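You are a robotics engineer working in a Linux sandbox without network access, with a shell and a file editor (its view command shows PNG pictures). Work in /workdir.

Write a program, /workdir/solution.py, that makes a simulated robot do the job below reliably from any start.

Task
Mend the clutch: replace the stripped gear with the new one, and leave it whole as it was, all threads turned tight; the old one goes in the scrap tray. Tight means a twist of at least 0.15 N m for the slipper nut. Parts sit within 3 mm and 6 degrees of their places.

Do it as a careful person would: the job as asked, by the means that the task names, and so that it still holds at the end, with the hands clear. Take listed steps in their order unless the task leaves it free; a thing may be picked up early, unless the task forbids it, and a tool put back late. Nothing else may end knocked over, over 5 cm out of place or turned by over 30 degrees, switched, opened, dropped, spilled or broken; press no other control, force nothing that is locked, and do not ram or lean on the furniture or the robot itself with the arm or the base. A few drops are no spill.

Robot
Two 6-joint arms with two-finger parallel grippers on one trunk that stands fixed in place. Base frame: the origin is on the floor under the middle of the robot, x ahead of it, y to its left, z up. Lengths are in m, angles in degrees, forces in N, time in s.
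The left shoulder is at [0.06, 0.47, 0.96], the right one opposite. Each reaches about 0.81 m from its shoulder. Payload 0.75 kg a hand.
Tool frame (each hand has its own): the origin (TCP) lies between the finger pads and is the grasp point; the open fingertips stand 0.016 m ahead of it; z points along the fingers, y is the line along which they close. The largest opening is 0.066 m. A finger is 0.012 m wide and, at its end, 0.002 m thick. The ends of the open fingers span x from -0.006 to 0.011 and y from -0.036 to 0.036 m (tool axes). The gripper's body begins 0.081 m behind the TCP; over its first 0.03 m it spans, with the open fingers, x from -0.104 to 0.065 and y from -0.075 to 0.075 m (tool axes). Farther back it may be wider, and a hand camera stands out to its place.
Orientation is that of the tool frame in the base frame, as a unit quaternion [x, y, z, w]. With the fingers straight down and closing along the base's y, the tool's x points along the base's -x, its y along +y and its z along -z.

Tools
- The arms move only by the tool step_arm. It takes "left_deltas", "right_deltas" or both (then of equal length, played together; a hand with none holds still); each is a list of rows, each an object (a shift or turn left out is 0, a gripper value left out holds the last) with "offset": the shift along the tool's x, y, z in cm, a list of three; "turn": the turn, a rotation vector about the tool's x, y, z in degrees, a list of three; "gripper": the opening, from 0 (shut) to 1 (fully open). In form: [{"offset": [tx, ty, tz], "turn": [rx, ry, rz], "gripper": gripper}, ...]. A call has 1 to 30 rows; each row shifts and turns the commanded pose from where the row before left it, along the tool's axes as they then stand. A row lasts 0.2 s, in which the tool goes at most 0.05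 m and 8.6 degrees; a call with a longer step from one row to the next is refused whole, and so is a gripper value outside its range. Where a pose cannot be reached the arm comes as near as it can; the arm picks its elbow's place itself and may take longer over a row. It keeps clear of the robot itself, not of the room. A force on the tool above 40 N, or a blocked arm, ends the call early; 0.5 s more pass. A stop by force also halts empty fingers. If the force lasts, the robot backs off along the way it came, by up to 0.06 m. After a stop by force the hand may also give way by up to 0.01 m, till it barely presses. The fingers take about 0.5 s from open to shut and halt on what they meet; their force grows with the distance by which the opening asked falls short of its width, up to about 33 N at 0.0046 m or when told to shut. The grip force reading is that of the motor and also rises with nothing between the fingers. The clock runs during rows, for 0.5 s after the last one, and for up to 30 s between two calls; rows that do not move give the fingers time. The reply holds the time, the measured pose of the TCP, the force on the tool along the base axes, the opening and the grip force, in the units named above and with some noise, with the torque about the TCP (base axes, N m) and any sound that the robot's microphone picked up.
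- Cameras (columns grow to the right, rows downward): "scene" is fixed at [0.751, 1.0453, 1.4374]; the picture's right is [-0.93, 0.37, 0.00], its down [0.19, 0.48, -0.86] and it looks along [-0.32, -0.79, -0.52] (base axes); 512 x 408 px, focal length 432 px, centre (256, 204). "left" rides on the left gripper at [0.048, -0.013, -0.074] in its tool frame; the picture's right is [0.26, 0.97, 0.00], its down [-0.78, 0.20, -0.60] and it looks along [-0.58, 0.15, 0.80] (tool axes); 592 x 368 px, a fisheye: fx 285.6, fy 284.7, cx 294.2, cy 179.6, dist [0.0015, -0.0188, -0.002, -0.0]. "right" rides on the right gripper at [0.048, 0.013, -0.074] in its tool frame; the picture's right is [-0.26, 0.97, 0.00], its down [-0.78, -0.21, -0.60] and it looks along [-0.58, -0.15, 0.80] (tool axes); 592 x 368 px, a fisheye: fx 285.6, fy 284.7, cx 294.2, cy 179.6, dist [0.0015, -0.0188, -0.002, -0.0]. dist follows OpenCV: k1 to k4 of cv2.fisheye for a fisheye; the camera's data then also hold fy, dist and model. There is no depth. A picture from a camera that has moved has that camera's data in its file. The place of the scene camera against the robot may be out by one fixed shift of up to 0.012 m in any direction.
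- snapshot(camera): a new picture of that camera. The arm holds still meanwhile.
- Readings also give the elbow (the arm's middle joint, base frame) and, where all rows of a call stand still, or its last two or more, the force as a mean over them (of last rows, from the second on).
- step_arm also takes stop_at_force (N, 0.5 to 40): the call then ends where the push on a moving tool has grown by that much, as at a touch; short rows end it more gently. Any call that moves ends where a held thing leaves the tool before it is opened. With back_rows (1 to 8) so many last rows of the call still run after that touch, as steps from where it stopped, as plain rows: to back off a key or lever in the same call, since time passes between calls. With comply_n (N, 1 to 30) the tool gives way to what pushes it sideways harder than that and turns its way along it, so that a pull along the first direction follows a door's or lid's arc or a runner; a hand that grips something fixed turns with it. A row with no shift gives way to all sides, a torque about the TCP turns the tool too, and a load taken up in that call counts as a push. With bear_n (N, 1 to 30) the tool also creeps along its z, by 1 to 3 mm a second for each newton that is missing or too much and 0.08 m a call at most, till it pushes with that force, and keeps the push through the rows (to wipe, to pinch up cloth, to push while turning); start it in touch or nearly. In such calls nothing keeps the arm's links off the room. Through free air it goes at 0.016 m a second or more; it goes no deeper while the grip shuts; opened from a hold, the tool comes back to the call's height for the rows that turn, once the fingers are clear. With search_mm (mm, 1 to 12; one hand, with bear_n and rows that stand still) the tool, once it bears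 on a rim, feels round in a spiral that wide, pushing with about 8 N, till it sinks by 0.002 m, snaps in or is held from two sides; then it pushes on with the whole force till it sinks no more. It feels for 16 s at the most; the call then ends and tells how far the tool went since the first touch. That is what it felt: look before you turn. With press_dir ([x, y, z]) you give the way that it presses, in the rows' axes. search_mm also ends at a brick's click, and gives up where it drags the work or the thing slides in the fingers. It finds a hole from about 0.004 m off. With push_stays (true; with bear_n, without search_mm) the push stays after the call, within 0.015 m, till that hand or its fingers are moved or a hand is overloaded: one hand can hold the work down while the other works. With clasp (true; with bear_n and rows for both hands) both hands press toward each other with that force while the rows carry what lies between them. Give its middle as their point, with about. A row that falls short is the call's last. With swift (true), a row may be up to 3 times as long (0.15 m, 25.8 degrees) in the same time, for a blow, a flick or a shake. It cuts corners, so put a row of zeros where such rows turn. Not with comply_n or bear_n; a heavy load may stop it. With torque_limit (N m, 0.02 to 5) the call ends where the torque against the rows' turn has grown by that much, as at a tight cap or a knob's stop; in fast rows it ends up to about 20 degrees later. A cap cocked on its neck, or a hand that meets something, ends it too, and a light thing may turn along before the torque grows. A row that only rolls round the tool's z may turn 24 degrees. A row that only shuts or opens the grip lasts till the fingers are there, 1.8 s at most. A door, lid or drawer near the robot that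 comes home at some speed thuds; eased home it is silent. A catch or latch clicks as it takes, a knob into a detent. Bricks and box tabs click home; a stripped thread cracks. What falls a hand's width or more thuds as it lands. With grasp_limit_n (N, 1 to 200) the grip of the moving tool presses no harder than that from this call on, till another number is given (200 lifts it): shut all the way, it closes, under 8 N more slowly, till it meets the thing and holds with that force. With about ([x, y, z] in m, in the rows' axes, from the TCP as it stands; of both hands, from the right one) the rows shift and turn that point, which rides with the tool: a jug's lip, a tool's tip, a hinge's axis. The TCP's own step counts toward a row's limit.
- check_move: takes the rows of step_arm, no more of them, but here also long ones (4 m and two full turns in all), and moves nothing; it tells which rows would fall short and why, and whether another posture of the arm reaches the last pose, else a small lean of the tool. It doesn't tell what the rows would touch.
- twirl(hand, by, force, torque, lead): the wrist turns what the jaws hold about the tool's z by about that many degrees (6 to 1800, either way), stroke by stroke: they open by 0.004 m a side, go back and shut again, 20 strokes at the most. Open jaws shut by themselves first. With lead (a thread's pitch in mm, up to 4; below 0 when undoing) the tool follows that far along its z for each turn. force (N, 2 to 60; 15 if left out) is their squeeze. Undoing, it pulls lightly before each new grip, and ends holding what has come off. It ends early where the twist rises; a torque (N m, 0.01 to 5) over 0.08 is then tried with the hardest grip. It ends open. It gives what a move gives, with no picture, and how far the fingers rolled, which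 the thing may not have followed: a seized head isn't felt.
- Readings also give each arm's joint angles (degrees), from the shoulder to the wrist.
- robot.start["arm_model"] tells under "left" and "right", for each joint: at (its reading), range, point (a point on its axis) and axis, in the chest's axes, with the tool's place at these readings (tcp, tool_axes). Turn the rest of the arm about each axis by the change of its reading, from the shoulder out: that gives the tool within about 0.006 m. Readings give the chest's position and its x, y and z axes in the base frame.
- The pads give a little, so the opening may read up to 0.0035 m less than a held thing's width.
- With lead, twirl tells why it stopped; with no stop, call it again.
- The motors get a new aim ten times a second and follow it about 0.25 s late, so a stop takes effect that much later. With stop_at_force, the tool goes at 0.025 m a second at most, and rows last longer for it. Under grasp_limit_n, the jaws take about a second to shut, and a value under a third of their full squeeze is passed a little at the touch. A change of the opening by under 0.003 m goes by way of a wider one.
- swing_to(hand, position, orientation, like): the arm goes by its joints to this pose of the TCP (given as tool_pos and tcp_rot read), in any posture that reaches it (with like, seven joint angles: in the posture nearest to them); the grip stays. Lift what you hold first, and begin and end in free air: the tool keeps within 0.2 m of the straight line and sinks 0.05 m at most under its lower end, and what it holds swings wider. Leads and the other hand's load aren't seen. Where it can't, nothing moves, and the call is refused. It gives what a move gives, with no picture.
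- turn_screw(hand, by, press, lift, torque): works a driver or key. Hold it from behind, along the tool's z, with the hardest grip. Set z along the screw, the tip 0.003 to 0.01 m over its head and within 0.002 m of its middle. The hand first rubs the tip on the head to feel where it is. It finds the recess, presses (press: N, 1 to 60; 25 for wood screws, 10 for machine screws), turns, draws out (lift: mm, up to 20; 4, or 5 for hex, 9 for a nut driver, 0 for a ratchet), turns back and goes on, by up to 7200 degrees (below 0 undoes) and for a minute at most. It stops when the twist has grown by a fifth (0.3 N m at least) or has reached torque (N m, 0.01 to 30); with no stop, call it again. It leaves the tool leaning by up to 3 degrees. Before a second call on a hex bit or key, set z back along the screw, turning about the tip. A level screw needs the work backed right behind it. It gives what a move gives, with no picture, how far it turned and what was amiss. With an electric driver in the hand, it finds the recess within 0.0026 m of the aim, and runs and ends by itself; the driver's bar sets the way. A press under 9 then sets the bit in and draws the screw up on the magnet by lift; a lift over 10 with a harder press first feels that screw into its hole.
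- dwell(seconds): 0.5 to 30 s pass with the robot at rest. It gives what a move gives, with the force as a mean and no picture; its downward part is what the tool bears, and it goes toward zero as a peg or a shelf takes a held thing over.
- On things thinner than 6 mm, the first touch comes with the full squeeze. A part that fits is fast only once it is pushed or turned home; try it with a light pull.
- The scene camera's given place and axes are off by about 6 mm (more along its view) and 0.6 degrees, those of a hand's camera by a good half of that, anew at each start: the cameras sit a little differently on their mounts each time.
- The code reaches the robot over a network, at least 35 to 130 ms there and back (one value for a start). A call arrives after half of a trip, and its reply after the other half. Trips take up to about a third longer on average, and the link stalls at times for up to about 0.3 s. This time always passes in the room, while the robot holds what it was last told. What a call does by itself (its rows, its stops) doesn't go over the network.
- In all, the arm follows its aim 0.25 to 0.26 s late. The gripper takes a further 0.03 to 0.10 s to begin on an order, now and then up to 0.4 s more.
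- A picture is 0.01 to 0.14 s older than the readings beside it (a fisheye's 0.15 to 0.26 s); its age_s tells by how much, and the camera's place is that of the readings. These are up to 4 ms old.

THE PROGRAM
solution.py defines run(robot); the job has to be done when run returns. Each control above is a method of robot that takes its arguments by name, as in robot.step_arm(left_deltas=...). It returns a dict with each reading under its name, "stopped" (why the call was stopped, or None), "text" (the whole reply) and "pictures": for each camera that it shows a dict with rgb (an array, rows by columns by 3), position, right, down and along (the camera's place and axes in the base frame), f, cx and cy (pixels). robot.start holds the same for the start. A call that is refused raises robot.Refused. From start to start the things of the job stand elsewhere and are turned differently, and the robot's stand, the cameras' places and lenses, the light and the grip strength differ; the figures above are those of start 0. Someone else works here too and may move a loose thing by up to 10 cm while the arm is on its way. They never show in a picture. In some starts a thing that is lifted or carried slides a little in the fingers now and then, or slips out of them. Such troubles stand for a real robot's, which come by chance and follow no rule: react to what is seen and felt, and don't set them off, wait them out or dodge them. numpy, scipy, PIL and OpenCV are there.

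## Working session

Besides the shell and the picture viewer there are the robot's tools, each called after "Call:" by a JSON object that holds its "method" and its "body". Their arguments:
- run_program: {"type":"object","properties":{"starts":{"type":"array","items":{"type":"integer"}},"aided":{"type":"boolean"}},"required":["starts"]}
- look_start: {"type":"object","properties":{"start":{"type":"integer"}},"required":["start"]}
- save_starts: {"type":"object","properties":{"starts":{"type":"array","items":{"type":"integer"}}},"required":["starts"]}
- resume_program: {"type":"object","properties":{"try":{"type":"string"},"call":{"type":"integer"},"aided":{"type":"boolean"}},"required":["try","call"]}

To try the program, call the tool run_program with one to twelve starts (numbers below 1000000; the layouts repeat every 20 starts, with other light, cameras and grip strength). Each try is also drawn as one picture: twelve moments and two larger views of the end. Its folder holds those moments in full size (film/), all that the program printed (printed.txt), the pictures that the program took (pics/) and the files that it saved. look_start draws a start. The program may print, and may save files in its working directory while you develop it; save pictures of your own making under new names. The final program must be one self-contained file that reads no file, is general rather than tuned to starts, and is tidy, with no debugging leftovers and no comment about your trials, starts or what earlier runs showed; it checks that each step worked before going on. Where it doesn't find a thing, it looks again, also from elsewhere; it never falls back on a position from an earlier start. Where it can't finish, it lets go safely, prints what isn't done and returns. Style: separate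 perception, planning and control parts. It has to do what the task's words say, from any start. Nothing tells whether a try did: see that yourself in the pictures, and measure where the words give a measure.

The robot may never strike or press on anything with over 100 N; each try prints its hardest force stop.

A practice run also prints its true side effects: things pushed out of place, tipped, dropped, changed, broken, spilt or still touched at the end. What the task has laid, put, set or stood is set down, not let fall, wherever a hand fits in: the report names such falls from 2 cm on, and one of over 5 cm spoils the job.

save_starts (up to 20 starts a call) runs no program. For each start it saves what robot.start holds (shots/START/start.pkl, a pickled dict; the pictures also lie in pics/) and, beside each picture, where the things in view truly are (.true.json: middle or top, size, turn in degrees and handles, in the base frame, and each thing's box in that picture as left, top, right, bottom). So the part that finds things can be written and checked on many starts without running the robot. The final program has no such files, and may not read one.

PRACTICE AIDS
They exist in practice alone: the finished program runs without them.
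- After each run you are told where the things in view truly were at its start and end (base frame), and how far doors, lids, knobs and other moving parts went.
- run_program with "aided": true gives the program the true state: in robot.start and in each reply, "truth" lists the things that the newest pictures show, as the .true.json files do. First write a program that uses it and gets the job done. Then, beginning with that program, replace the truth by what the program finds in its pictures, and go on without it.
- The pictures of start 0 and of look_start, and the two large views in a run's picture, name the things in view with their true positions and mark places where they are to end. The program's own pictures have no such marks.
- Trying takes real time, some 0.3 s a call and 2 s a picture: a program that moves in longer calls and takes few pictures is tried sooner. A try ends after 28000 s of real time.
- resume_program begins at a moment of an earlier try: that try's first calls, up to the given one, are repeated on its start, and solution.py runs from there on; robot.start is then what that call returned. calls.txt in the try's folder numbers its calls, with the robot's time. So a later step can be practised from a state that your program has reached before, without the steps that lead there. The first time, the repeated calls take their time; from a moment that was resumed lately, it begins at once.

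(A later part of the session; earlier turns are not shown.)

```bash
cd /workdir && cat src/d_planning.py src/e_control.py
```

```text
# ======================================================================
# Planning
# ======================================================================

SHAFT, BENCH, TRAY = "on the shaft", "on the bench", "in the scrap tray"
HOVER = 35.0            # height over a grasp from which the hand takes its last look
TRAVEL_HEIGHT = 155.0   # tool height at which what it holds clears the shaft
LOOKOUT_HEIGHT = 300.0  # tool height at which the hand clears all that stands on the bench
LEANS = (0, 10, 20, 30)
RIGHTING_LEAN = 45      # a toppled part is taken leaning back, and set down leaning forward by this much
WORK_RADIUS = 240.0     # how far from the shaft parts are set down
SECOND_LEG = 50.0       # cost of setting a part down on its way, as against the hand's room in mm
SECOND_ARM = 25.0

Hold = namedtuple("Hold", "linkage lean")
Hold.__doc__ = "Which arm carries a part, and how far its hand leans."
Leg = namedtuple("Leg", "hold place")
Leg.__doc__ = "A hold, and the place where it sets the part down (None: on the shaft)."


def jaw_opening(part):
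    return min(part.width + 12, WIDEST)


def is_toppled(stance):
    return tilt(stance) > 10


def grasp_pose(part, place, yaw, lean=0.0):
    """Tool pose for a part that stands at a place."""
    height = part.grip_height + 4 * np.sin(np.radians(abs(lean)))
    return shift(*place) @ shift(z=height) @ downward(yaw, lean) @ shift(*-FINGERTIP)


def viewpoint(linkage, target, distance, spin=0.0, lean=0.0, slant=0.0):
    """A tool pose from which the camera has the target in front of the fingers."""
    sight = linkage.mount[:3, 3] + distance * unit(linkage.mount[:3, 2] + (0, 0, 0.5))
    for lean in range(int(lean), 41, 5):
        tool = (shift(*target) @ downward(bearing(linkage.outward(target)), lean)
                @ turn(x=slant) @ turn(z=-spin) @ shift(*-sight))
        tool[2, 3] = max(tool[2, 3], TRAVEL_HEIGHT)
        if linkage.stretch(tool) < 0.97:
            break
    return linkage.drawn_in(tool)


def resting_pose(linkage):
    """High up before the arm's own shoulder, clear of the work."""
    shoulder = -linkage.outward(np.zeros(2))
    yaw = -30 * np.sign(shoulder[1])
    return shift(*shoulder, LOOKOUT_HEIGHT + 20) @ turn(z=yaw) @ shift(x=230) @ downward()


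def signed_distance(region, speck):
    """Distance in cells to a region's border, positive inside; holes up to `speck` cells are ignored."""
    region = cv2.morphologyEx(np.uint8(region), cv2.MORPH_CLOSE,
                              cv2.getStructuringElement(cv2.MORPH_ELLIPSE, (speck, speck)))
    return cv2.distanceTransform(region, cv2.DIST_L2, 5) - cv2.distanceTransform(1 - region, cv2.DIST_L2, 5)


def lack(wanted, values):
    return np.maximum(wanted - values, 0)


class Bench:
    """What is known to lie where, and the choices that follow from it."""

    CELL, HALF = 5.0, 500.0

    def __init__(self, gearbox, worker, helper):
        self.gearbox, self.tray = gearbox, None
        self.stack = [OLD_GEAR, *CLAMPING_PARTS]
        self.loose = {}         # the stance of each part that is off the shaft
        self.mistaken = []      # parts and places that a closer look did not bear out
        self.worker = worker
        self.holds = [Hold(linkage, lean) for linkage in (worker, helper) for lean in LEANS]
        self.upright_hold = self.holds[0]
        self.cells = grid(self.HALF, self.CELL) + (*gearbox[:2, 3], 0)
        self.votes = np.zeros(self.cells.shape[:2])
        self.room = self.headroom = np.zeros(self.votes.shape, np.float32)

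    def shaft(self, height=0.0):
        return carry(self.gearbox, (0, 0, height))

    def shaft_yaw(self):
        """The upright hand's yaw at the shaft: its fingers close across the line to the pinion."""
        yaw = heading(self.gearbox) - 10
        spin = wrapped(yaw - bearing(self.worker.outward(self.shaft())))
        return yaw if abs(spin) < 120 else yaw + 180

    def above_shaft(self, height):
        """Tool pose with the fingertips at a height over the shaft's tip."""
        return shift(*self.shaft(SHAFT_TOP + height)) @ downward(self.shaft_yaw()) @ shift(*-FINGERTIP)

    def in_tray(self, points, margin=0.0):
        if self.tray is None:
            return np.zeros(np.shape(points)[:-1], bool)
        return np.abs(carry(inverse(self.tray), points)[..., :2]).max(axis=-1) < TRAY_HALF + margin

    def on_base(self, points, margin=0.0):
        local = carry(inverse(self.gearbox), points)[..., :2]
        return np.all((local > BASE_CORNERS[0, :2] - margin) & (local < BASE_CORNERS[2, :2] + margin), axis=-1)

    def floor(self, place):
        """Height of what a part at this place rests on."""
        point = np.array([*place[:2], 0])
        return TRAY_FLOOR if self.in_tray(point) else BASE_CORNERS[0, 2] if self.on_base(point) else 0.0

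    def has(self, part, goal):
        """Whether a part is at its goal."""
        if part not in self.loose:
            return goal == SHAFT and part in self.stack
        stance = self.loose[part]
        return not is_toppled(stance) and goal == (TRAY if self.in_tray(stance[:3, 3], 8 - TRAY_HALF) else BENCH)

    def is_vacant(self, part, place):
        """Whether a part can be at a place: in no other thing, and not where it was seen by mistake."""
        taken = [(carry(self.gearbox, disc[:3]), disc[3]) for disc in GEARBOX_DISCS]
        taken += [(stance[:3, 3], max(part.radius, other.radius)) for other, stance in self.loose.items() if other != part]
        taken += [(spot, part.radius + 5) for other, spot in self.mistaken if other == part]
        in_rim = part.radius < 10 and self.in_tray(place, 3) and not self.in_tray(place, -7)
        return (not in_rim and self.on_map(self.headroom, place) > -15
                and all(length((place - middle)[:2]) > radius for middle, radius in taken))

    def map_wood(self, view):
        """Add the bare wood that a view shows.

        `room` is the distance from all that is not bench.  `headroom` leaves the front edge out
        of account: it is the distance from the other things on the bench, which may be tall.
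        """
        steep = length(self.cells[..., :2] - view.eye[:2, 3]) < 2 * view.eye[2, 3]
        seen = steep & view.sees(self.cells, discs=self.blinds())
        self.votes += seen * (view.at(view.likeness("wood"), self.cells) - 0.35)
        for part, stance in self.loose.items():
            self.votes[length(self.cells - stance[:3, 3]) < part.radius + 10] = 0.2
        free = (self.votes > 0) | self.on_base(self.cells, 15) | self.in_tray(self.cells, 15)
        front = np.percentile(self.cells[free][:, 0], 10)
        self.room = self.CELL * signed_distance(free, 7)
        self.headroom = self.CELL * signed_distance(free | (self.cells[..., 0] < front), 17)

    def on_map(self, chart, points):
        return View.pick(chart, (points[..., :2] - self.cells[0, 0, :2]) / self.CELL)

    def obstacles(self, but):
        """The things of the job as upright cylinders (x, y, top, radius)."""
        def placed(pose, points, radii):
            return np.column_stack([carry(pose, points), np.broadcast_to(radii, len(points))])

        found = [placed(self.gearbox, GEARBOX_DISCS[:, :3], GEARBOX_DISCS[:, 3]),
                 placed(self.gearbox, polygon_edges(BASE_CORNERS, 12)[0], 2.0),
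                 placed(self.gearbox, [(0, 0, SHAFT_TOP)], RETAINER.radius)]
        if but not in self.stack:
            found.append(placed(self.gearbox, [(0, 0, PLATE.seat)], OLD_GEAR.radius))
        if self.tray is not None:
            found.append(placed(self.tray, polygon_edges(TRAY_CORNERS * (0.96, 0.96, 1), 10)[0], 2.0))
        found += [placed(shift(*stance[:3, 3]), [(0, 0, part.height)], part.radius)
                  for part, stance in self.loose.items() if part != but]
        return np.vstack(found)

    def blinds(self):
        """Level discs that cover what the gearbox and its stack hide from a camera."""
        discs = [disc for part in self.stack for disc in part_discs(part, shift(z=part.seat), 2.0)]
        discs = np.array([*discs, *GEARBOX_DISCS])
        return np.column_stack([carry(self.gearbox, discs[:, :3]), discs[:, 3]])

    def lookout(self, linkage, target, spin=0.0):
        """The closest view of a target that keeps the hand off the other things on the bench."""
        tool = viewpoint(linkage, target, 260, spin)
        if self.on_map(self.headroom, tool[:3, 3]) > length(HAND_BODY[:, :2]).max():
            return tool
        return viewpoint(linkage, target, 1.4 * LOOKOUT_HEIGHT, spin)

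    def grasps(self, part, places, hold, yaws=np.arange(-180, 180, 12)):
        """For each place, the cost of the roomiest grasp of a part there, and the hand's yaw."""
        obstacles, linkage = self.obstacles(part), hold.linkage
        finger = np.vstack([FINGER_OUTLINE, polygon_edges(FINGER_OUTLINE, 1, closed=False)[0], FINGER_ROOT])
        finger = finger + (0, jaw_opening(part) / 2, 0)
        hand = np.vstack([finger, finger * (1, -1, 1), HAND_BODY])
        costs = np.full((len(yaws), len(places)), np.inf)
        for row, yaw in zip(costs, yaws):
            tool = grasp_pose(part, np.zeros(3), yaw, hold.lean)
            spin = np.abs(wrapped(yaw - bearing(linkage.outward(places).T)))
            stretch = linkage.stretch(shift(z=HOVER) @ tool, places)
            able = (spin < (70 if hold.lean else 165)) & (stretch < 0.97) & (stretch > min(0.02 * hold.lean, 0.55))
            if not able.any():
                continue
            points = places[able, None] + carry(tool, hand)
            gaps = np.full(points.shape[:2], np.inf)
            for x, y, top, radius in obstacles:
                beside = np.hypot(points[..., 0] - x, points[..., 1] - y) - radius
                gaps = np.minimum(gaps, np.maximum(beside, points[..., 2] - top))
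            gaps = (gaps - 0.05 * (FINGERTIP[2] - hand[:, 2])).min(axis=1)
            crowding = lack(20 + 0.25 * np.minimum(points[..., 2], 100), self.on_map(self.headroom, points)).max(axis=1)
            cost = 3 * lack(8, gaps) + crowding * (1 + crowding / 15) + 0.04 * spin[able] + 0.3 * abs(hold.lean)
            row[able] = np.where(gaps > 1, cost, np.inf)
        return costs.min(axis=0), yaws[costs.argmin(axis=0)]

    def grasp(self, part, place, hold):
        """The roomiest tool pose for a part at a place."""
        (cost,), (yaw,) = self.grasps(part, place[None], hold)
        if np.isinf(cost):
            raise Mishap(f"the hand has no room round the {part.name}")
        return grasp_pose(part, place, yaw, hold.lean)

    def pick(self, part, goal):
        """How to take a loose part: the hold with which it is to be carried, the tool's pose and its own."""
        stance = self.loose[part]
        place = stance[:3, 3]
        if not is_toppled(stance):
            hold = self.next_leg(part, goal).hold
            tool = self.grasp(part, place, hold)
            return hold, tool, shift(*place) @ turn(z=heading(tool) + 180)
        tip, either_way = tilt(stance), len(part.discs) == 1
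        yaws = bearing(stance[:, 2]) + np.arange(0, 360, 12 if tip > 170 else 180 if either_way or tip < 45 else 360)
        options = []
        for hold in self.holds + [Hold(linkage, -lean) for linkage, lean in self.holds if lean and tip > 45]:
            (cost,), (yaw,) = self.grasps(part, place[None], hold, yaws)
            options.append((cost + 2 * hold.lean + SECOND_LEG * (hold.linkage is not self.worker), yaw, hold))
        cost, yaw, hold = min(options, key=lambda option: option[0])
        if np.isinf(cost):
            raise Mishap(f"no hand has a way to take the toppled {part.name}")
        pose = part.pose(shift(*place) @ turn(z=yaw) @ turn(y=tip) if tip > 45 else stance)
        ahead = (carry(pose, (0, 0, part.discs[0][2] / 2)) - place)[2] * np.tan(np.radians(hold.lean))
        tool = shift(*(0.7 * ahead * turn(z=yaw)[:3, 0])) @ grasp_pose(part, place, yaw, hold.lean)
        return Hold(hold.linkage, RIGHTING_LEAN if tip > 45 else hold.lean), tool, pose

    def leeway(self, part, spots):
        """How much room a part has at each spot, beyond what it and the fingers need."""
        obstacles = self.obstacles(part)
        gaps = (length(spots[..., None, :2] - obstacles[:, :2]) - obstacles[:, 3]).min(axis=-1)
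        leeway = np.minimum(gaps, self.on_map(self.room, spots) - 5) - part.radius - 12
        return np.where(self.in_tray(spots) | self.on_base(spots), -np.inf, leeway)

    def next_leg(self, part, goal, held_by=None):
        """The first leg of the cheapest way to take a part to its goal."""
        def costs_at(places):
            return np.array([self.grasps(part, places, hold)[0] for hold in holds])

        def only(one):
            return np.array([[0 if hold == one else np.inf] for hold in holds])

        holds = self.holds + [held_by] * (held_by is not None)
        helping = np.array([[hold.linkage is not self.worker] for hold in holds])
        if held_by:
            taking = only(held_by)
        elif part in self.stack:
            taking = only(self.upright_hold) if goal == BENCH else np.where(
                helping, np.inf, costs_at(self.shaft(part.seat)[None]))
        else:
            taking = costs_at(self.loose[part][None, :3, 3]) + SECOND_ARM * helping
        place = carry(self.tray, (0, 0, TRAY_FLOOR)) if goal == TRAY else None
        putting = costs_at(place[None]) + SECOND_ARM * helping if goal == TRAY else only(self.upright_hold)
        direct = taking + putting + (np.inf if goal == BENCH else 0)
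        if direct.min() < taking.min() + putting.min() + SECOND_LEG:
            return Leg(holds[direct.argmin()], place)

        spots = self.cells[::3, ::3][self.room[::3, ::3] > 0]
        spots = spots[(self.leeway(part, spots) > 5) & (length(spots - self.shaft()) < WORK_RADIUS)]
        stopping = costs_at(spots)
        onward = (stopping + putting).min(axis=0)
        last_shoulder = length(holds[putting.argmin()].linkage.outward(spots))
        onward = np.where(np.isinf(onward), putting.min() + 3 * SECOND_LEG + 0.5 * last_shoulder, onward)
        bother = 0.5 * lack(20, self.leeway(part, spots)) + 0.03 * length(spots - self.shaft())
        if goal == BENCH:
            bother += 0.1 * lack(250, length(spots - self.tray[:3, 3]))
        total = taking + stopping + onward + bother + SECOND_LEG
        if np.isinf(min(total.min(initial=np.inf), direct.min())):
            raise Mishap(f"no hand has a way to put the {part.name} {goal}")
        if direct.min() <= total.min(initial=np.inf):
            return Leg(holds[direct.argmin()], place)
        hold, spot = np.unravel_index(total.argmin(), total.shape)
        return Leg(holds[hold], spots[spot])


# ======================================================================
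# Control
# ======================================================================

GENTLE, FIRM = 25, 200  # limits of the grip force; FIRM is all that the hand has


class Arm:
    """Moves one soft-jointed arm to true poses in the bench frame."""

    def __init__(self, robot, side):
        self.robot, self.side = robot, side
        self.linkage = Linkage(robot.start, side)
        self.bias = np.zeros(6)                                 # how far each joint rests off its aim
        self.slack = np.array([0.3, 0.6, 0.5, 0.25, 0.2, 0.3])  # how far friction makes it trail
        self.held = None
        self.note(robot.start)
        self.command = self.linkage.chain(self.joints)[0]

    @property
    def tool(self):
        return self.linkage.tool(self.joints)

    def note(self, reply):
        self.joints = self.linkage.read(reply)
        self.opening = 1000 * reply[self.side + "_opening"]
        self.torque = reply[self.side + "_wrist_torque"][2]

    def error(self, goal):
        """The shift and turn that the fingertips lack of a tool pose."""
        return self.linkage.gap(goal @ shift(*FINGERTIP), self.tool @ shift(*FINGERTIP))

    def has_lost(self):
        """Whether the fingers no longer stand at the width of the part that they took."""
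        return self.held is not None and abs(self.opening - self.held.width) > 3

    def play(self, steps, opening=None, **options):
        """Send tool-frame steps as rows; returns why the robot stopped, if it did."""
        rows = [{"offset": (step[:3] / 10).tolist(), "turn": step[3:].tolist()} for step in steps]
        if opening is not None:
            rows[0]["gripper"] = float(opening / WIDEST)
        stopped = None
        for first in range(0, len(rows), 30):
            try:
                reply = self.robot.step_arm(**{self.side + "_deltas": rows[first:first + 30]}, **options)
            except self.robot.Refused as refusal:
                raise Mishap(f"a move was refused: {refusal}") from refusal
            self.note(reply)
            stopped = reply["stopped"]
            if stopped:
                self.command = self.linkage.chain(self.joints)[0]
                break
            for step in steps[first:first + 30]:
                self.command = self.command @ twist(step)
        return stopped

    def glide(self, goal, pace=35.0, pause=0, extra=0.0, opening=None):
        """Go straight to a pose, aiming each joint beyond it by its friction."""
        target = self.linkage.joints_for(goal, self.joints)
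        travel = target - self.joints
        first = self.joints + self.bias
        last = target + self.bias + extra + np.clip(2 * travel, -self.slack, self.slack)
        start, end = self.command[:3, 3], self.linkage.chain(last)[0][:3, 3]
        count = int(length(end - start) / pace) + 1
        while True:
            poses = [self.linkage.chain(joints)[0] for joints in line(first, last, count + 1)[1:]]
            for pose, point in zip(poses, line(start, end, count + 1)[1:]):
                pose[:3, 3] = point
            steps = [untwist(inverse(a) @ b) for a, b in zip([self.command] + poses, poses)]
            turning = max(length(step[3:]) for step in steps)
            if turning < 8:
                break
            count = int(count * turning / 8) + 1
        stopped = self.play(steps + [np.zeros(6)] * pause, opening)
        if self.has_lost():
            raise Mishap(f"the {self.held.name} has left the fingers")
        if stopped:
            raise Mishap(f"the {self.side} arm stopped: {stopped}")
        return travel, target - self.joints

    def move(self, goal, pace=35.0, pause=0, opening=None):
        """Glide through free air, and learn the joints' friction from where they stop."""
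        travel, short = self.glide(goal, pace, pause, opening=opening)
        lesson = 0.2 * np.clip(short, -1, 1) * (np.abs(travel) > 1)
        self.bias = self.bias + lesson
        self.slack = np.clip(self.slack + 0.5 * lesson * np.sign(travel), 0.1, 1.2)

    def settle(self, goal, tolerance=0.4):
        """Nudge the tool till it stands at a pose."""
        extra = np.zeros(6)
        for attempt in range(20):
            gap = self.error(goal)
            if max(length(gap[:2]), abs(gap[2]) / 1.5, length(gap[3:]) / 4) < tolerance * (1 + attempt / 15):
                return
            extra = 0.9 * extra + 0.3 * self.glide(goal, 5.0, extra=extra)[1]
        raise Mishap(f"the {self.side} hand stays {length(gap[:3]):.1f} mm off its goal")

    def rise(self, height):
        """Go straight up to a tool height, and draw in where the arm is too short for that."""
        for level, pace in ((min(height, self.tool[2, 3] + HOVER), 10.0), (height, 35.0)):
            if level > self.tool[2, 3] + 3:
                self.move(self.linkage.drawn_in(shift(z=level - self.tool[2, 3]) @ self.tool), pace)

    def travel(self, goal, opening=None):
        """Go to a pose; unless it is near at hand, rise first, cross over and come down on it."""
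        gap = self.linkage.gap(goal, self.tool)
        if length(gap[:2]) > 15 or length(gap[3:]) > 20:
            height = max(TRAVEL_HEIGHT, goal[2, 3] - 25, self.tool[2, 3] - 25)
            self.rise(height)
            if goal[2, 3] < height - 3:
                self.move(self.linkage.drawn_in(shift(z=height - goal[2, 3]) @ goal), opening=opening)
        self.move(goal, 25.0, pause=2, opening=opening)

    def rest(self):
        pose = resting_pose(self.linkage)
        if length(self.tool[:3, 3] - pose[:3, 3]) > 50:
            self.travel(pose)

    def feel(self, goal, beyond=10.0, step=2.5, aside=np.inf):
        """Go up or down to a pose, and beyond, till something resists; returns how far short of it.

        The hand waits for its trailing joints whenever it strays more than `aside` from the line.
        """
        sense = np.sign(self.tool[2, 3] - goal[2, 3])
        short, extra = sense * (self.tool[2, 3] - goal[2, 3]), np.zeros(6)
        for aim in np.arange(short - step, -beyond - step, -step):
            for _ in range(6):
                trail = self.glide(shift(z=sense * aim) @ goal, 3.0, extra=extra)[1]
                if length(self.error(goal)[:2]) < aside:
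                    break
                extra = 0.7 * extra + 0.2 * np.clip(trail, -0.5, 0.5)
            before, short = short, sense * (self.tool[2, 3] - goal[2, 3])
            if short - aim > max(1.8 * step, 4.0) and before - short < 0.3 * step:
                self.glide(shift(z=sense * short) @ goal, 5.0)
                break
        return short

    def roll(self, angle, sink=0.0):
        """Roll about the tool's z, clockwise as seen from above."""
        count = int(abs(angle) / 22) + 1
        self.play([np.array([0, 0, sink, 0, 0, angle]) / count] * count)

    def idle_torque(self):
        """What the wrist's torque reads while the empty hand rolls clockwise."""
        readings = []
        for _ in range(8):
            self.roll(6)
            readings.append(self.torque)
        return np.median(readings)

    def wait(self, rows=3, opening=None, **options):
        self.play([np.zeros(6)] * rows, opening, **options)

    def open(self, opening):
        self.held = None
        self.wait(3, opening)

    def grip(self, part, force=GENTLE):
        self.wait(4, 0.0, grasp_limit_n=force)
        if abs(self.opening - part.width) > 2.5:
            found = self.opening
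            self.open(max(jaw_opening(part), min(found + 8, WIDEST)))
            raise Mishap(f"the fingers closed to {found:.0f} mm, which is not the {part.name}'s width")
        self.held = part

    def view(self):
        picture = self.robot.snapshot(camera=self.side)["pictures"][self.side]
        return View(picture, self.linkage, self.joints, self.opening)
```

```bash
cd /workdir && cat src/f_task.py; cat src/z_dev.py
```

```text
# ======================================================================
# The job
# ======================================================================

STROKE = 316.0          # the turn of the wrist between two grips on the nut
THREAD_PITCH = 1.0
THREAD_LENGTH = 5.8     # how far the nut rises till it is free
TIGHT = 0.25            # N m beyond the wrist's own friction; the job asks for 0.15
TRIES = 4
LOOKOUTS = ((360, 59, 30), (420, 66, 30), (280, 40, 20), (440, 45, 30))     # reach, swing, yaw
CALIBRATION_VIEWS = (   # distance, spin, lean, slant
    (220, 0, 10, 0), (200, -50, 0, 12), (190, -110, 0, 0), (200, 0, -12, 0),
    (200, 60, 0, -12), (190, 130, 0, 0), (230, 90, 15, 0), (230, -80, 15, 0), (190, 30, 0, 0))


def resting_height(part):
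    """Where a part's underside comes to rest when it is merely slid on the shaft."""
    return part.seat + THREAD_LENGTH * (part == NUT)


class Mechanic:
    """Takes the clutch apart and rebuilds it, checking each step by sight or touch."""

    def __init__(self, robot):
        self.arms = {side: Arm(robot, side) for side in ("left", "right")}
        self.arm = self.worker = self.arms["left"]
        self.lookouts = cycle(LOOKOUTS)
        self.bench = None
        self.strays = set()     # parts that went missing, and may lie any way up
        self.hold = None        # how the held part was taken
        self.in_hand = None     # its pose in the tool frame

    # ---------------------------------------------------------- getting one's bearings

    def spot_gearbox(self):
        """Look over the bench with either hand till the gearbox shows."""
        for reach, swing, yaw in islice(self.lookouts, len(LOOKOUTS)):
            for arm in self.arms.values():
                shoulder = -arm.linkage.outward(np.zeros(2))
                inward = -np.sign(shoulder[1])
                self.take_turn(arm)
                arm.travel(shift(*shoulder, LOOKOUT_HEIGHT) @ turn(z=inward * swing) @ shift(x=reach)
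                           @ downward(inward * (yaw - swing)), WIDEST)
                gearbox = find_gearbox(arm.view(), [OLD_GEAR, *CLAMPING_PARTS], UNCALIBRATED_SPREAD)
                if gearbox is not None:
                    return gearbox
        raise Mishap("the gearbox is nowhere to be seen")

    def take_turn(self, arm):
        """Send the other arm to rest, so that this one has the bench to itself."""
        for other in self.arms.values():
            if other is not arm:
                other.rest()
        self.arm = arm

    def calibrate(self, arm, gearbox, stack):
        """View the gearbox from several sides, and correct the arm so that it stands at the given pose."""
        boxes, fingers, target = [], [], carry(gearbox, (10, 0, 45))
        for count, (distance, *angles) in enumerate(CALIBRATION_VIEWS):
            arm.travel(viewpoint(arm.linkage, target, distance, *angles), WIDEST)
            view = arm.view()
            fingers += [fit for fit in [fit_fingers(view)] if fit.support > 0.8]
            found = find_gearbox(view, stack, UNCALIBRATED_SPREAD, like=gearbox)
            if found is not None:
                fit = fit_gearbox(view, found, 3 * np.array(UNCALIBRATED_SPREAD), stack, reaches=(3,))
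                if fit.support > SURE:
                    boxes.append(fit)
                    target = carry(fit.pose, (10, 0, 45))
            if len(boxes) >= 6 and fingers or count > 0 and not boxes:
                break
        while len(boxes) >= 3 and fingers:
            offsets, mount, seen, disagreement = calibrate(arm.linkage, boxes, fingers)
            if disagreement.max() < 10:
                gearbox = levelled(seen) if arm is self.worker else gearbox
                arm.linkage.correct(offsets, mount, gearbox @ inverse(seen))
                for fit in boxes:
                    fit.view.place()
                return gearbox, [fit.view for fit in boxes]
            boxes.pop(disagreement.argmax())
        raise Mishap(f"the {arm.side} camera's views of the gearbox do not agree")

    def survey(self):
        for arm in self.arms.values():
            arm.rise(LOOKOUT_HEIGHT)
        gearbox = self.spot_gearbox()
        self.worker, helper = sorted(self.arms.values(), key=lambda arm: length(arm.linkage.outward(gearbox[:, 3])))
        self.take_turn(self.worker)
        gearbox, views = self.calibrate(self.worker, gearbox, [OLD_GEAR, *CLAMPING_PARTS])
        bench = self.bench = Bench(gearbox, self.worker.linkage, helper.linkage)
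        for view in views:
            self.take_stock(view)
        self.search(lambda view: bench.tray is not None, bench.shaft(), "the scrap tray", least=3)
        self.locate(NEW_GEAR, bench.loose.get(NEW_GEAR, gearbox)[:3, 3])

    def use(self, linkage):
        """Give the work to an arm, calibrating it first if need be."""
        arm = self.arms[linkage.side]
        self.take_turn(arm)
        if not linkage.calibrated:
            self.calibrate(arm, self.bench.gearbox, self.bench.stack)
        return arm

    # ---------------------------------------------------------- keeping track

    def look(self):
        """Take a view; a held part is measured in it, and then left out of it."""
        view, part = self.arm.view(), self.arm.held
        if part:
            fit = fit_held(view, part, self.in_hand)
            view.held = fit
            view.hide(carry(fit.pose, part.rims(2.0)))
        return view

    def take_stock(self, view):
        """Bring the places of the tray and of the loose parts up to date."""
        bench = self.bench
        tray = find_tray(view)
        if tray is not None:
            bench.tray = tray
        for part in (OLD_GEAR, NEW_GEAR, *CLAMPING_PARTS):
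            if part in bench.loose:
                self.sight(view, part, bench.loose[part], 12)
            elif part not in bench.stack and part != self.arm.held:
                self.sight(view, part, view.eye, 280)
        bench.map_wood(view)

    def sight(self, view, part, near, radius):
        """Look for a loose part within a radius of a pose; True if it is seen."""
        bench = self.bench
        for stance in find_part(view, part, near[:2, 3], radius, bench.floor, bench.blinds(), part in self.strays):
            if bench.is_vacant(part, stance[:3, 3]):
                bench.loose[part] = stance
                return True
        return False

    def search(self, found, around, name, least=1):
        """Look at a place, then all round it, till a view shows what is sought."""
        arm = self.arm
        outward = bearing(arm.linkage.outward(around))
        ring = [(0, 0), (150, -30), (130, 110), (150, 40), (250, -30), (120, -110), (120, 180), (250, 10)]
        for count, (radius, angle) in enumerate(ring, 1):
            target = carry(shift(*around[:2]) @ turn(z=outward + angle), (radius, 0, 0))
            arm.travel(self.bench.lookout(arm.linkage, target, np.clip(angle, -50, 50)), None if arm.held else WIDEST)
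            view = self.look()
            self.take_stock(view)
            if count >= least and found(view):
                return
        self.bench.mistaken.clear()
        raise Mishap(f"{name} is nowhere to be seen")

    def confirm(self, part):
        """Look at a loose part from where the hand is; True if it is about where it was."""
        bench = self.bench
        if not self.sight(self.look(), part, bench.loose[part], 25):
            bench.mistaken.append((part, bench.loose.pop(part)[:3, 3]))
        return part in bench.loose

    def locate(self, part, around):
        """Search for a loose part, and believe a find only when it shows from above as well."""
        def found(_):
            if part not in bench.loose:
                return False
            first = bench.loose[part][:3, 3]
            self.arm.travel(bench.lookout(self.arm.linkage, first, 25))
            return self.confirm(part) and length(bench.loose[part][:3, 3] - first) < 10

        bench = self.bench
        self.search(found, around, f"the {part.name}")

    def recover(self, part):
        """Find a part that has left its place or the hand: on the shaft, or round about the hand."""
        bench, around = self.bench, self.arm.tool[:3, 3]
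        if length((around - bench.shaft())[:2]) < 30 and self.is_on_shaft(self.over_shaft(WIDEST), part):
            bench.stack.append(part)
        else:
            self.strays.add(part)
            self.locate(part, around)

    def track_gearbox(self, view):
        """Measure the gearbox anew; True if it still stands about where it stood."""
        bench = self.bench
        stack = [part for part in bench.stack if part != NUT]
        hiding = part_discs(NUT, shift(z=NUT.seat + 3), 3.0) if NUT in bench.stack else ()
        fit = fit_gearbox(view, levelled(bench.gearbox), TRACKING_SPREAD, stack, hiding)
        if fit.support > SURE:
            bench.gearbox = fit.pose
        return fit.support > SURE

    def refind_gearbox(self):
        def found(view):
            gearbox = find_gearbox(view, bench.stack, STANDING_SPREAD, like=bench.gearbox)
            if gearbox is not None:
                bench.gearbox = gearbox
            return gearbox is not None

        bench = self.bench
        self.search(found, bench.shaft(), "the gearbox")

    def over_shaft(self, opening=None):
        """Bring the working hand over the shaft, measure the gearbox and return the view."""
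        arm = self.use(self.worker.linkage)
        for back, height in ((10, 16), (25, 25), (0, 40)):
            arm.travel(self.bench.above_shaft(height) @ shift(x=back), opening)
            view = self.look()
            if self.track_gearbox(view):
                return view
            self.refind_gearbox()
        raise Mishap("the gearbox cannot be measured from above")

    def is_on_shaft(self, view, part):
        return fit_on_shaft(view, part, self.bench.shaft(resting_height(part))).support > SURE

    def nut_height(self, view):
        """How far above its seat the nut is seen."""
        seat = self.bench.shaft(NUT.seat)
        fit = max((fit_on_shaft(view, NUT, seat + (0, 0, rise), 1.5) for rise in (0, 3, 6)), key=lambda fit: fit.support)
        if fit.support < SURE:
            raise Mishap("the nut is not seen on the shaft")
        return fit.pose[2, 3] - seat[2]

    # ---------------------------------------------------------- taking and putting

    def seize(self, part, hold, tool, pose):
        """Close on a part that has a pose, and note how it lies in the hand."""
        arm = self.arm
        arm.settle(tool, 0.6)
        arm.grip(part)
        self.hold, self.in_hand = hold, inverse(arm.tool) @ pose
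        self.in_hand[1, 3] = 0

    def take_from_shaft(self, part, goal):
        bench = self.bench
        if not self.is_on_shaft(self.over_shaft(jaw_opening(part)), part):
            raise Mishap(f"the {part.name} is not seen on the shaft")
        arm, hold, place = self.arm, bench.next_leg(part, goal).hold, bench.shaft(resting_height(part))
        tool = bench.grasp(part, place, hold) if hold.lean else grasp_pose(part, place, bench.shaft_yaw())
        clear = shift(z=SHAFT_TOP + 12 - place[2]) @ tool
        arm.move(clear)
        arm.move(shift(z=part.discs[0][2]) @ tool, 8.0)
        self.seize(part, hold, tool, shift(*place) @ turn(z=heading(tool) + 180))
        if arm.feel(clear, beyond=0.0, step=5.0) > 10:
            arm.feel(tool, beyond=0.0)
            raise Mishap(f"the {part.name} does not slide off the shaft")
        bench.stack.remove(part)

    def take_from_bench(self, part, goal):
        """Pick up a loose part, with a last look from close by."""
        bench = self.bench
        for _ in range(TRIES):
            hold, planned, _ = bench.pick(part, goal)
            arm = self.use(hold.linkage)
            arm.travel(shift(z=HOVER) @ planned, jaw_opening(part))
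            if not self.confirm(part):
                raise Mishap(f"the {part.name} is not seen where it was")
            again, tool, pose = bench.pick(part, goal)
            if again.linkage is arm.linkage and length((tool - planned)[:3, 3]) < 8:
                break
        else:
            raise Mishap(f"the {part.name} is not found in one place twice")
        if length(arm.error(tool)[3:]) > 5:
            arm.travel(shift(z=HOVER) @ tool)
        arm.move(shift(z=carry(pose, part.rims())[:, 2].max() - bench.loose[part][2, 3] + 2) @ tool, 8.0)
        arm.settle(shift(z=4) @ tool, 1.0)
        level = arm.feel(shift(z=-part.grip_height) @ tool)
        if abs(level) > 5:
            raise Mishap(f"the fingers touched {level:.0f} mm from the height of the bench")
        self.seize(part, again, shift(z=level) @ tool, shift(z=level) @ pose)
        del bench.loose[part]
        arm.glide(shift(z=HOVER) @ tool, 8.0)

    def set_down(self, part, goal):
        """Set the held part down on the bench or in the tray, after a look at the spot."""
        arm, bench = self.arm, self.bench
        for _ in range(TRIES):
            tray, spot = bench.tray, bench.next_leg(part, goal, self.hold).place
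            for_tray, tool = bench.in_tray(spot), bench.grasp(part, spot, self.hold)
            arm.travel(arm.linkage.drawn_in(shift(z=TRAVEL_HEIGHT - tool[2, 3]) @ tool))
            view = self.look()
            self.take_stock(view)
            for other in [] if for_tray else list(bench.loose):
                self.sight(view, other, shift(*spot), other.radius + part.radius + 12)
            if for_tray and bench.tray is tray:
                self.search(lambda view, before=tray: bench.tray is not before, spot, "the scrap tray")
            moved = for_tray * (bench.tray[:2, 3] - spot[:2])
            if length(moved) < 8 if for_tray else bench.leeway(part, spot) > 0:
                break
        else:
            raise Mishap(f"no spot stays free for the {part.name}")
        spot = spot + (*moved, 0)
        tool = shift(*(spot - part.stance(tool @ self.in_hand)[:3, 3])) @ tool
        arm.travel(shift(z=HOVER) @ tool)
        arm.move(shift(z=8) @ tool, 6.0)
        arm.settle(shift(z=6) @ tool, 1.0)
        level = arm.feel(tool, beyond=14.0, aside=1.2)
        if abs(level) > 10:
            raise Mishap(f"the {part.name} touched down {level:.0f} mm from the height expected")
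        arm.open(min(jaw_opening(part), part.width + 9))
        bench.loose[part] = shift(*spot)
        bench.mistaken.clear()
        arm.move(shift(z=HOVER) @ tool, 8.0, pause=2)
        if self.hold.lean == RIGHTING_LEAN:
            arm.travel(bench.lookout(arm.linkage, spot), WIDEST)
        if not self.confirm(part):
            raise Mishap(f"the {part.name} is not seen where it was set down")

    def put_on_shaft(self, part):
        """Slide the held part down the shaft till it rests on its seat."""
        arm, bench = self.arm, self.bench
        for _ in range(2):
            view = self.over_shaft()
            if view.held.support < 0.55 or tilt(view.held.pose) > 5:
                raise Mishap(f"the {part.name} does not lie in the fingers as it was taken")
            tip = shift(*bench.shaft(SHAFT_TOP)) @ turn(z=heading(view.held.pose)) @ inverse(view.held.pose) @ view.tool
            arm.move(shift(z=5) @ tip, 6.0)
            arm.settle(shift(z=3) @ tip, 0.6)
            entered = arm.feel(shift(z=-4) @ tip, beyond=2.0, step=1.0, aside=0.6) < 2
            if entered and arm.feel(shift(z=resting_height(part) - SHAFT_TOP) @ tip) < 3:
                break
            arm.feel(shift(z=12) @ tip, beyond=0.0, step=5.0)
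        else:
            raise Mishap(f"the {part.name} stops above its seat")
        arm.open(jaw_opening(part))
        arm.move(shift(z=10) @ tip, 8.0)
        if not self.is_on_shaft(self.over_shaft(), part):
            raise Mishap(f"the {part.name} is not seen on its seat")
        bench.stack.append(part)

    def bring(self, part, goal, all_the_way=True):
        """Take a part to its goal, or to where one hold can finish the way, by way of the bench if need be."""
        bench = self.bench
        if part not in bench.stack and part not in bench.loose:
            self.recover(part)
        for _ in range(2 * TRIES):
            if bench.has(part, goal) or not all_the_way and bench.next_leg(part, goal).place is None:
                return
            if part in bench.stack:
                self.take_from_shaft(part, goal)
            else:
                self.take_from_bench(part, goal)
            if goal == SHAFT and self.hold == bench.upright_hold:
                self.put_on_shaft(part)
            else:
                self.set_down(part, goal)
        raise Mishap(f"the {part.name} does not get {goal}")

    # ---------------------------------------------------------- the nut

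    def wind_up(self, sense):
        """Turn the open hand back for a stroke (sense 1 tightens); returns the nut's height over its seat."""
        arm = self.arm
        arm.open(jaw_opening(NUT))
        spin = wrapped(heading(arm.tool) + 180 - bearing(arm.linkage.outward(self.bench.shaft())))
        arm.roll(spin - sense * STROKE / 2)
        arm.wait(1)
        view = self.look()
        if not self.track_gearbox(view):
            raise Mishap("the gearbox is not seen where it stood")
        return self.nut_height(view)

    def grip_nut(self, height, force):
        """Grip the nut with the wrist's axis on the shaft's."""
        arm = self.arm
        place = self.bench.shaft(NUT.seat + np.clip(height, 0, THREAD_LENGTH) + 1.5 + FINGERTIP[2])
        tool = shift(*place) @ downward(heading(arm.tool) + 180)
        if arm.tool[2, 3] > tool[2, 3] + NUT.height:
            arm.move(shift(z=NUT.height + 2) @ tool, 8.0)
        arm.settle(tool)
        arm.grip(NUT, force)

    def unscrew(self):
        self.over_shaft(jaw_opening(NUT))
        seen_free = 0
        for _ in range(16):
            height = self.wind_up(-1)
            seen_free += height > THREAD_LENGTH - 0.7
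            if seen_free == 2:
                return
            self.grip_nut(height, FIRM if height < 1.5 else GENTLE)
            self.arm.roll(-STROKE, -THREAD_PITCH)
        raise Mishap("the nut does not rise off its thread")

    def turn_home(self, idle):
        """Make a stroke in small steps; True once the nut resists with the full twist."""
        arm, twists, left = self.arm, [0.0, 0.0], STROKE
        while left > 0:
            step = min(12 if twists[-1] < 0.06 else 3, left)
            arm.roll(step, step / 360 * THREAD_PITCH)
            left -= step
            twists.append(arm.torque - idle)
            if np.mean(twists[-3:]) > TIGHT:
                return True
        return False

    def tighten(self):
        self.over_shaft(jaw_opening(NUT))
        arm = self.arm
        idle = arm.idle_torque()
        for _ in range(16):
            height = self.wind_up(1)
            self.grip_nut(height, FIRM if height < 2 else GENTLE)
            if height >= 2:
                arm.roll(STROKE, 2 * THREAD_PITCH)
            elif self.turn_home(idle):
                arm.open(jaw_opening(NUT))
                return
        raise Mishap("the nut does not come tight on its seat")

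    # ---------------------------------------------------------- the whole

    def empty_hand(self):
        """Let go of what a failed step has left in the hand, without dropping it."""
        arm, part = self.arm, self.arm.held
        if part:
            arm.wait()
            if part in self.bench.stack or arm.has_lost():
                arm.open(jaw_opening(part))
            else:
                self.set_down(part, BENCH)

    def steps(self):
        yield "find the gearbox, the new gear and the scrap tray", self.survey
        yield "lay the new gear ready", partial(self.bring, NEW_GEAR, SHAFT, all_the_way=False)
        yield "unscrew the slipper nut", self.unscrew
        moves = [(part, BENCH) for part in reversed(CLAMPING_PARTS)]
        moves += [(OLD_GEAR, TRAY)] + [(part, SHAFT) for part in (NEW_GEAR, *CLAMPING_PARTS)]
        for part, goal in moves:
            yield f"put the {part.name} {goal}", partial(self.bring, part, goal)
        yield "tighten the slipper nut", self.tighten

    def attempt(self, step):
        """Carry out a step, anew after each mishap; True if it worked."""
        for _ in range(TRIES):
            try:
                self.empty_hand()
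                step()
                return True
            except Mishap as mishap:
                print(f"Setback: {mishap}.")
        return False

    def mend(self):
        steps = list(self.steps())
        while steps and self.attempt(steps[0][1]):
            steps.pop(0)
        self.attempt(self.arm.rest)
        print(f"Not done: {'; '.join(name for name, _ in steps)}." if steps else "The clutch is mended.")


def run(robot):
    Mechanic(robot).mend()


# ---- development wrapper: traces calls and saves the views
import pickle as _pk, time as _time, traceback as _tb
np.set_printoptions(precision=2, suppress=True, linewidth=200)
_S = dict(n=0, t=0, truth=[], views=[], calls=[], depth=0, where=[])
_T = open('trace.txt', 'w')
_print = print
def _log(*a): _print('%4d %6.1f' % (_S['n'], _S['t']), ' ' * _S['depth'], *a, file=_T, flush=True)
def print(*a): _log('PRINT', *a); _print(_S['n'], *a)
def _f(x):
    if isinstance(x, Part): return x.name
    if isinstance(x, Hold): return '%s/%d' % (x.linkage.side, x.lean)
    if isinstance(x, Fit): return 'Fit(%s %.2f)' % (untwist(x.pose), x.support)
    if isinstance(x, View): return 'v%d' % x.index
    if isinstance(x, (Arm, Linkage)): return x.side
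    if isinstance(x, np.ndarray): return str(x[:3, 3] if x.shape == (4, 4) else x)
    if isinstance(x, (float, np.floating)): return '%.2f' % x
    if isinstance(x, (tuple, list)): return '(' + ','.join(map(_f, x[:4])) + ')'
    return str(x) if isinstance(x, (str, int, bool, np.bool_, type(None))) else ''
def _wrap(owner, name, enter=False, more=None):
    fn = owner[name] if isinstance(owner, dict) else owner.__dict__.get(name)
    if fn is None or isinstance(fn, staticmethod): return
    def w(*a, **k):
        n = _S['n']
        if enter: _log('>', name, *map(_f, a))
        _S['depth'] += 1; _S['where'].append(name)
        try: r = fn(*a, **k)
        finally: _S['depth'] -= 1; _S['where'].pop()
        if not enter or more: _log(name, *map(_f, a[:4]), '->', _f(r), '[%d]' % (_S['n'] - n), more(*a) if more else '')
        return r
    if isinstance(owner, dict): owner[name] = w
    else: setattr(owner, name, w)
for _n in 'survey calibrate search refind_gearbox take_from_shaft take_from_bench set_down put_on_shaft bring unscrew tighten locate recover inspect'.split(): _wrap(Mechanic, _n, True)
_wrap(Mechanic, 'nut_height'); _wrap(Arm, 'idle_torque'); _wrap(Mechanic, 'is_on_shaft', more=lambda m, v, p: '%s %s' % (v.debug[2], untwist(inverse(m.bench.gearbox) @ v.debug[1])[:3]))
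_wrap(Mechanic, 'track_gearbox', more=lambda m, v: '%s %s' % (untwist(m.bench.gearbox), m.bench.shaft(113)))
_held = fit_held
def fit_held(v, p, ih):
    f = _held(v, p, ih); _log('held v%d' % v.index, untwist(inverse(v.tool @ ih) @ f.pose)[:5], '%.2f o=%.1f' % (f.support, v.opening)); return f
_wrap(Mechanic, 'seize', more=lambda m, *a: '%s o=%.1f' % (untwist(m.in_hand @ turn(y=180)), m.arm.opening))
_wrap(Mechanic, 'take_stock', more=lambda m, *a: 'tray %s ' % _f(m.bench.tray) + ' '.join('%s(%d,%d%s)' % (p.colour[:3], q[0, 3], q[1, 3], ' t%d' % tilt(q) if tilt(q) > 5 else '') for p, q in m.bench.loose.items()))
_wrap(Mechanic, 'confirm', more=lambda m, p, *a: _f(m.bench.loose.get(p)) + (' t%d a%d' % (tilt(m.bench.loose[p]), bearing(m.bench.loose[p][:, 2])) if p in m.bench.loose and tilt(m.bench.loose[p]) > 5 else ''))
_wrap(Arm, 'settle', more=lambda a, g, *r: a.linkage.gap(a.tool, g))
_wrap(Arm, 'feel', more=lambda a, g, *r: a.linkage.gap(a.tool, g))
_wrap(Arm, 'roll', more=lambda a, *r: 'T=%.2f o=%.1f q6=%.1f %s' % (a.torque, a.opening, a.joints[5], _f(a.tool)))
_cal = calibrate
def calibrate(K, b, f):
    r = _cal(K, b, f); _log('cal', r[0], untwist(inverse(K.given_mount) @ r[1])[:3], untwist(r[2]), r[3], len(f)); return r
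_view = Arm.view
def _v(a):
    v = _view(a); v.index = len(_S['views']); K = a.linkage; m = _S['m']; b = m.bench
    pic = dict(_S['pic']); pic['rgb'] = cv2.imencode('.png', pic['rgb'])[1]
    _S['views'].append(dict(pic=pic, side=a.side, joints=v.joints, opening=v.opening, cal=(K.offsets, K.mount, K.base), truth=_S['truth'], n=_S['n'], where='/'.join(_S['where']),
        held=a.held and a.held.name, in_hand=m.in_hand, gearbox=b and b.gearbox, tray=b and b.tray, stack=b and [p.name for p in b.stack], loose=b and {p.name: q for p, q in b.loose.items()}))
    for t in [t for t in _S['truth'] or [] if t.get('tilt') is not None]:
        key = (tuple(t.get('centre', t.get('top', ()))), t.get('tilt')); old = _S.setdefault('seen', {}).get(t['name'])
        if old and (np.abs(np.subtract(old[0], key[0])).max() > 0.0015 or abs((old[1] or 0) - (key[1] or 0)) > 1):
            _log('   TRUTH v%d' % v.index, t['name'], np.array(key[0]) * 1000 - (0, 0, 850), 'tilt', key[1]); old = None
        if not old: _S['seen'][t['name']] = key
    return v
Arm.view = _v
_glide = Arm.glide
def _g(a, goal, *r, **k):
    q0 = a.joints
    try: return _glide(a, goal, *r, **k)
    finally: _S['calls'].append(dict(n=_S['n'], side=a.side, where='/'.join(_S['where']), goal=goal, tool=a.tool, q0=q0, q=a.joints, cmd=a.command, bias=a.bias, slack=a.slack, F=_S['last'][a.side + '_ft_force'], o=a.opening))
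Arm.glide = _g
class _Robot:
    def __init__(s, r): s.r = r; s.start = r.start; s.Refused = r.Refused
    def __getattr__(s, name):
        def call(**k):
            r = getattr(s.r, name)(**k); _S['n'] += 1; _S['t'] = r.get('time_s', _S['t'])
            if name == 'snapshot': _S['pic'] = r['pictures'][k['camera']]; _S['truth'] = r.get('truth')
            else: _S['last'] = r
            snd = {k: v for k, v in r.items() if 'sound' in k or 'heard' in k}
            if r.get('stopped') or snd: _log('STOP', r.get('stopped'), snd)
            return r
        return call
def run(robot):
    t0 = _time.time(); _S['last'] = robot.start
    try:
        m = _S['m'] = Mechanic(_Robot(robot))
        globals().get('_experiment', Mechanic.mend)(m)
    except Exception:
        _log(_tb.format_exc()); _print(_tb.format_exc()[-600:])
    finally:
        _log('END real %.0f cpu %.0f views %d' % (_time.time() - t0, _time.process_time(), len(_S['views'])))
        _pk.dump(dict(start=dict(robot.start), views=_S['views'], calls=_S['calls'], cal={s: (a.linkage.offsets, a.linkage.mount, a.linkage.base) for s, a in _S['m'].arms.items()}), open('log.pkl', 'wb'))
```

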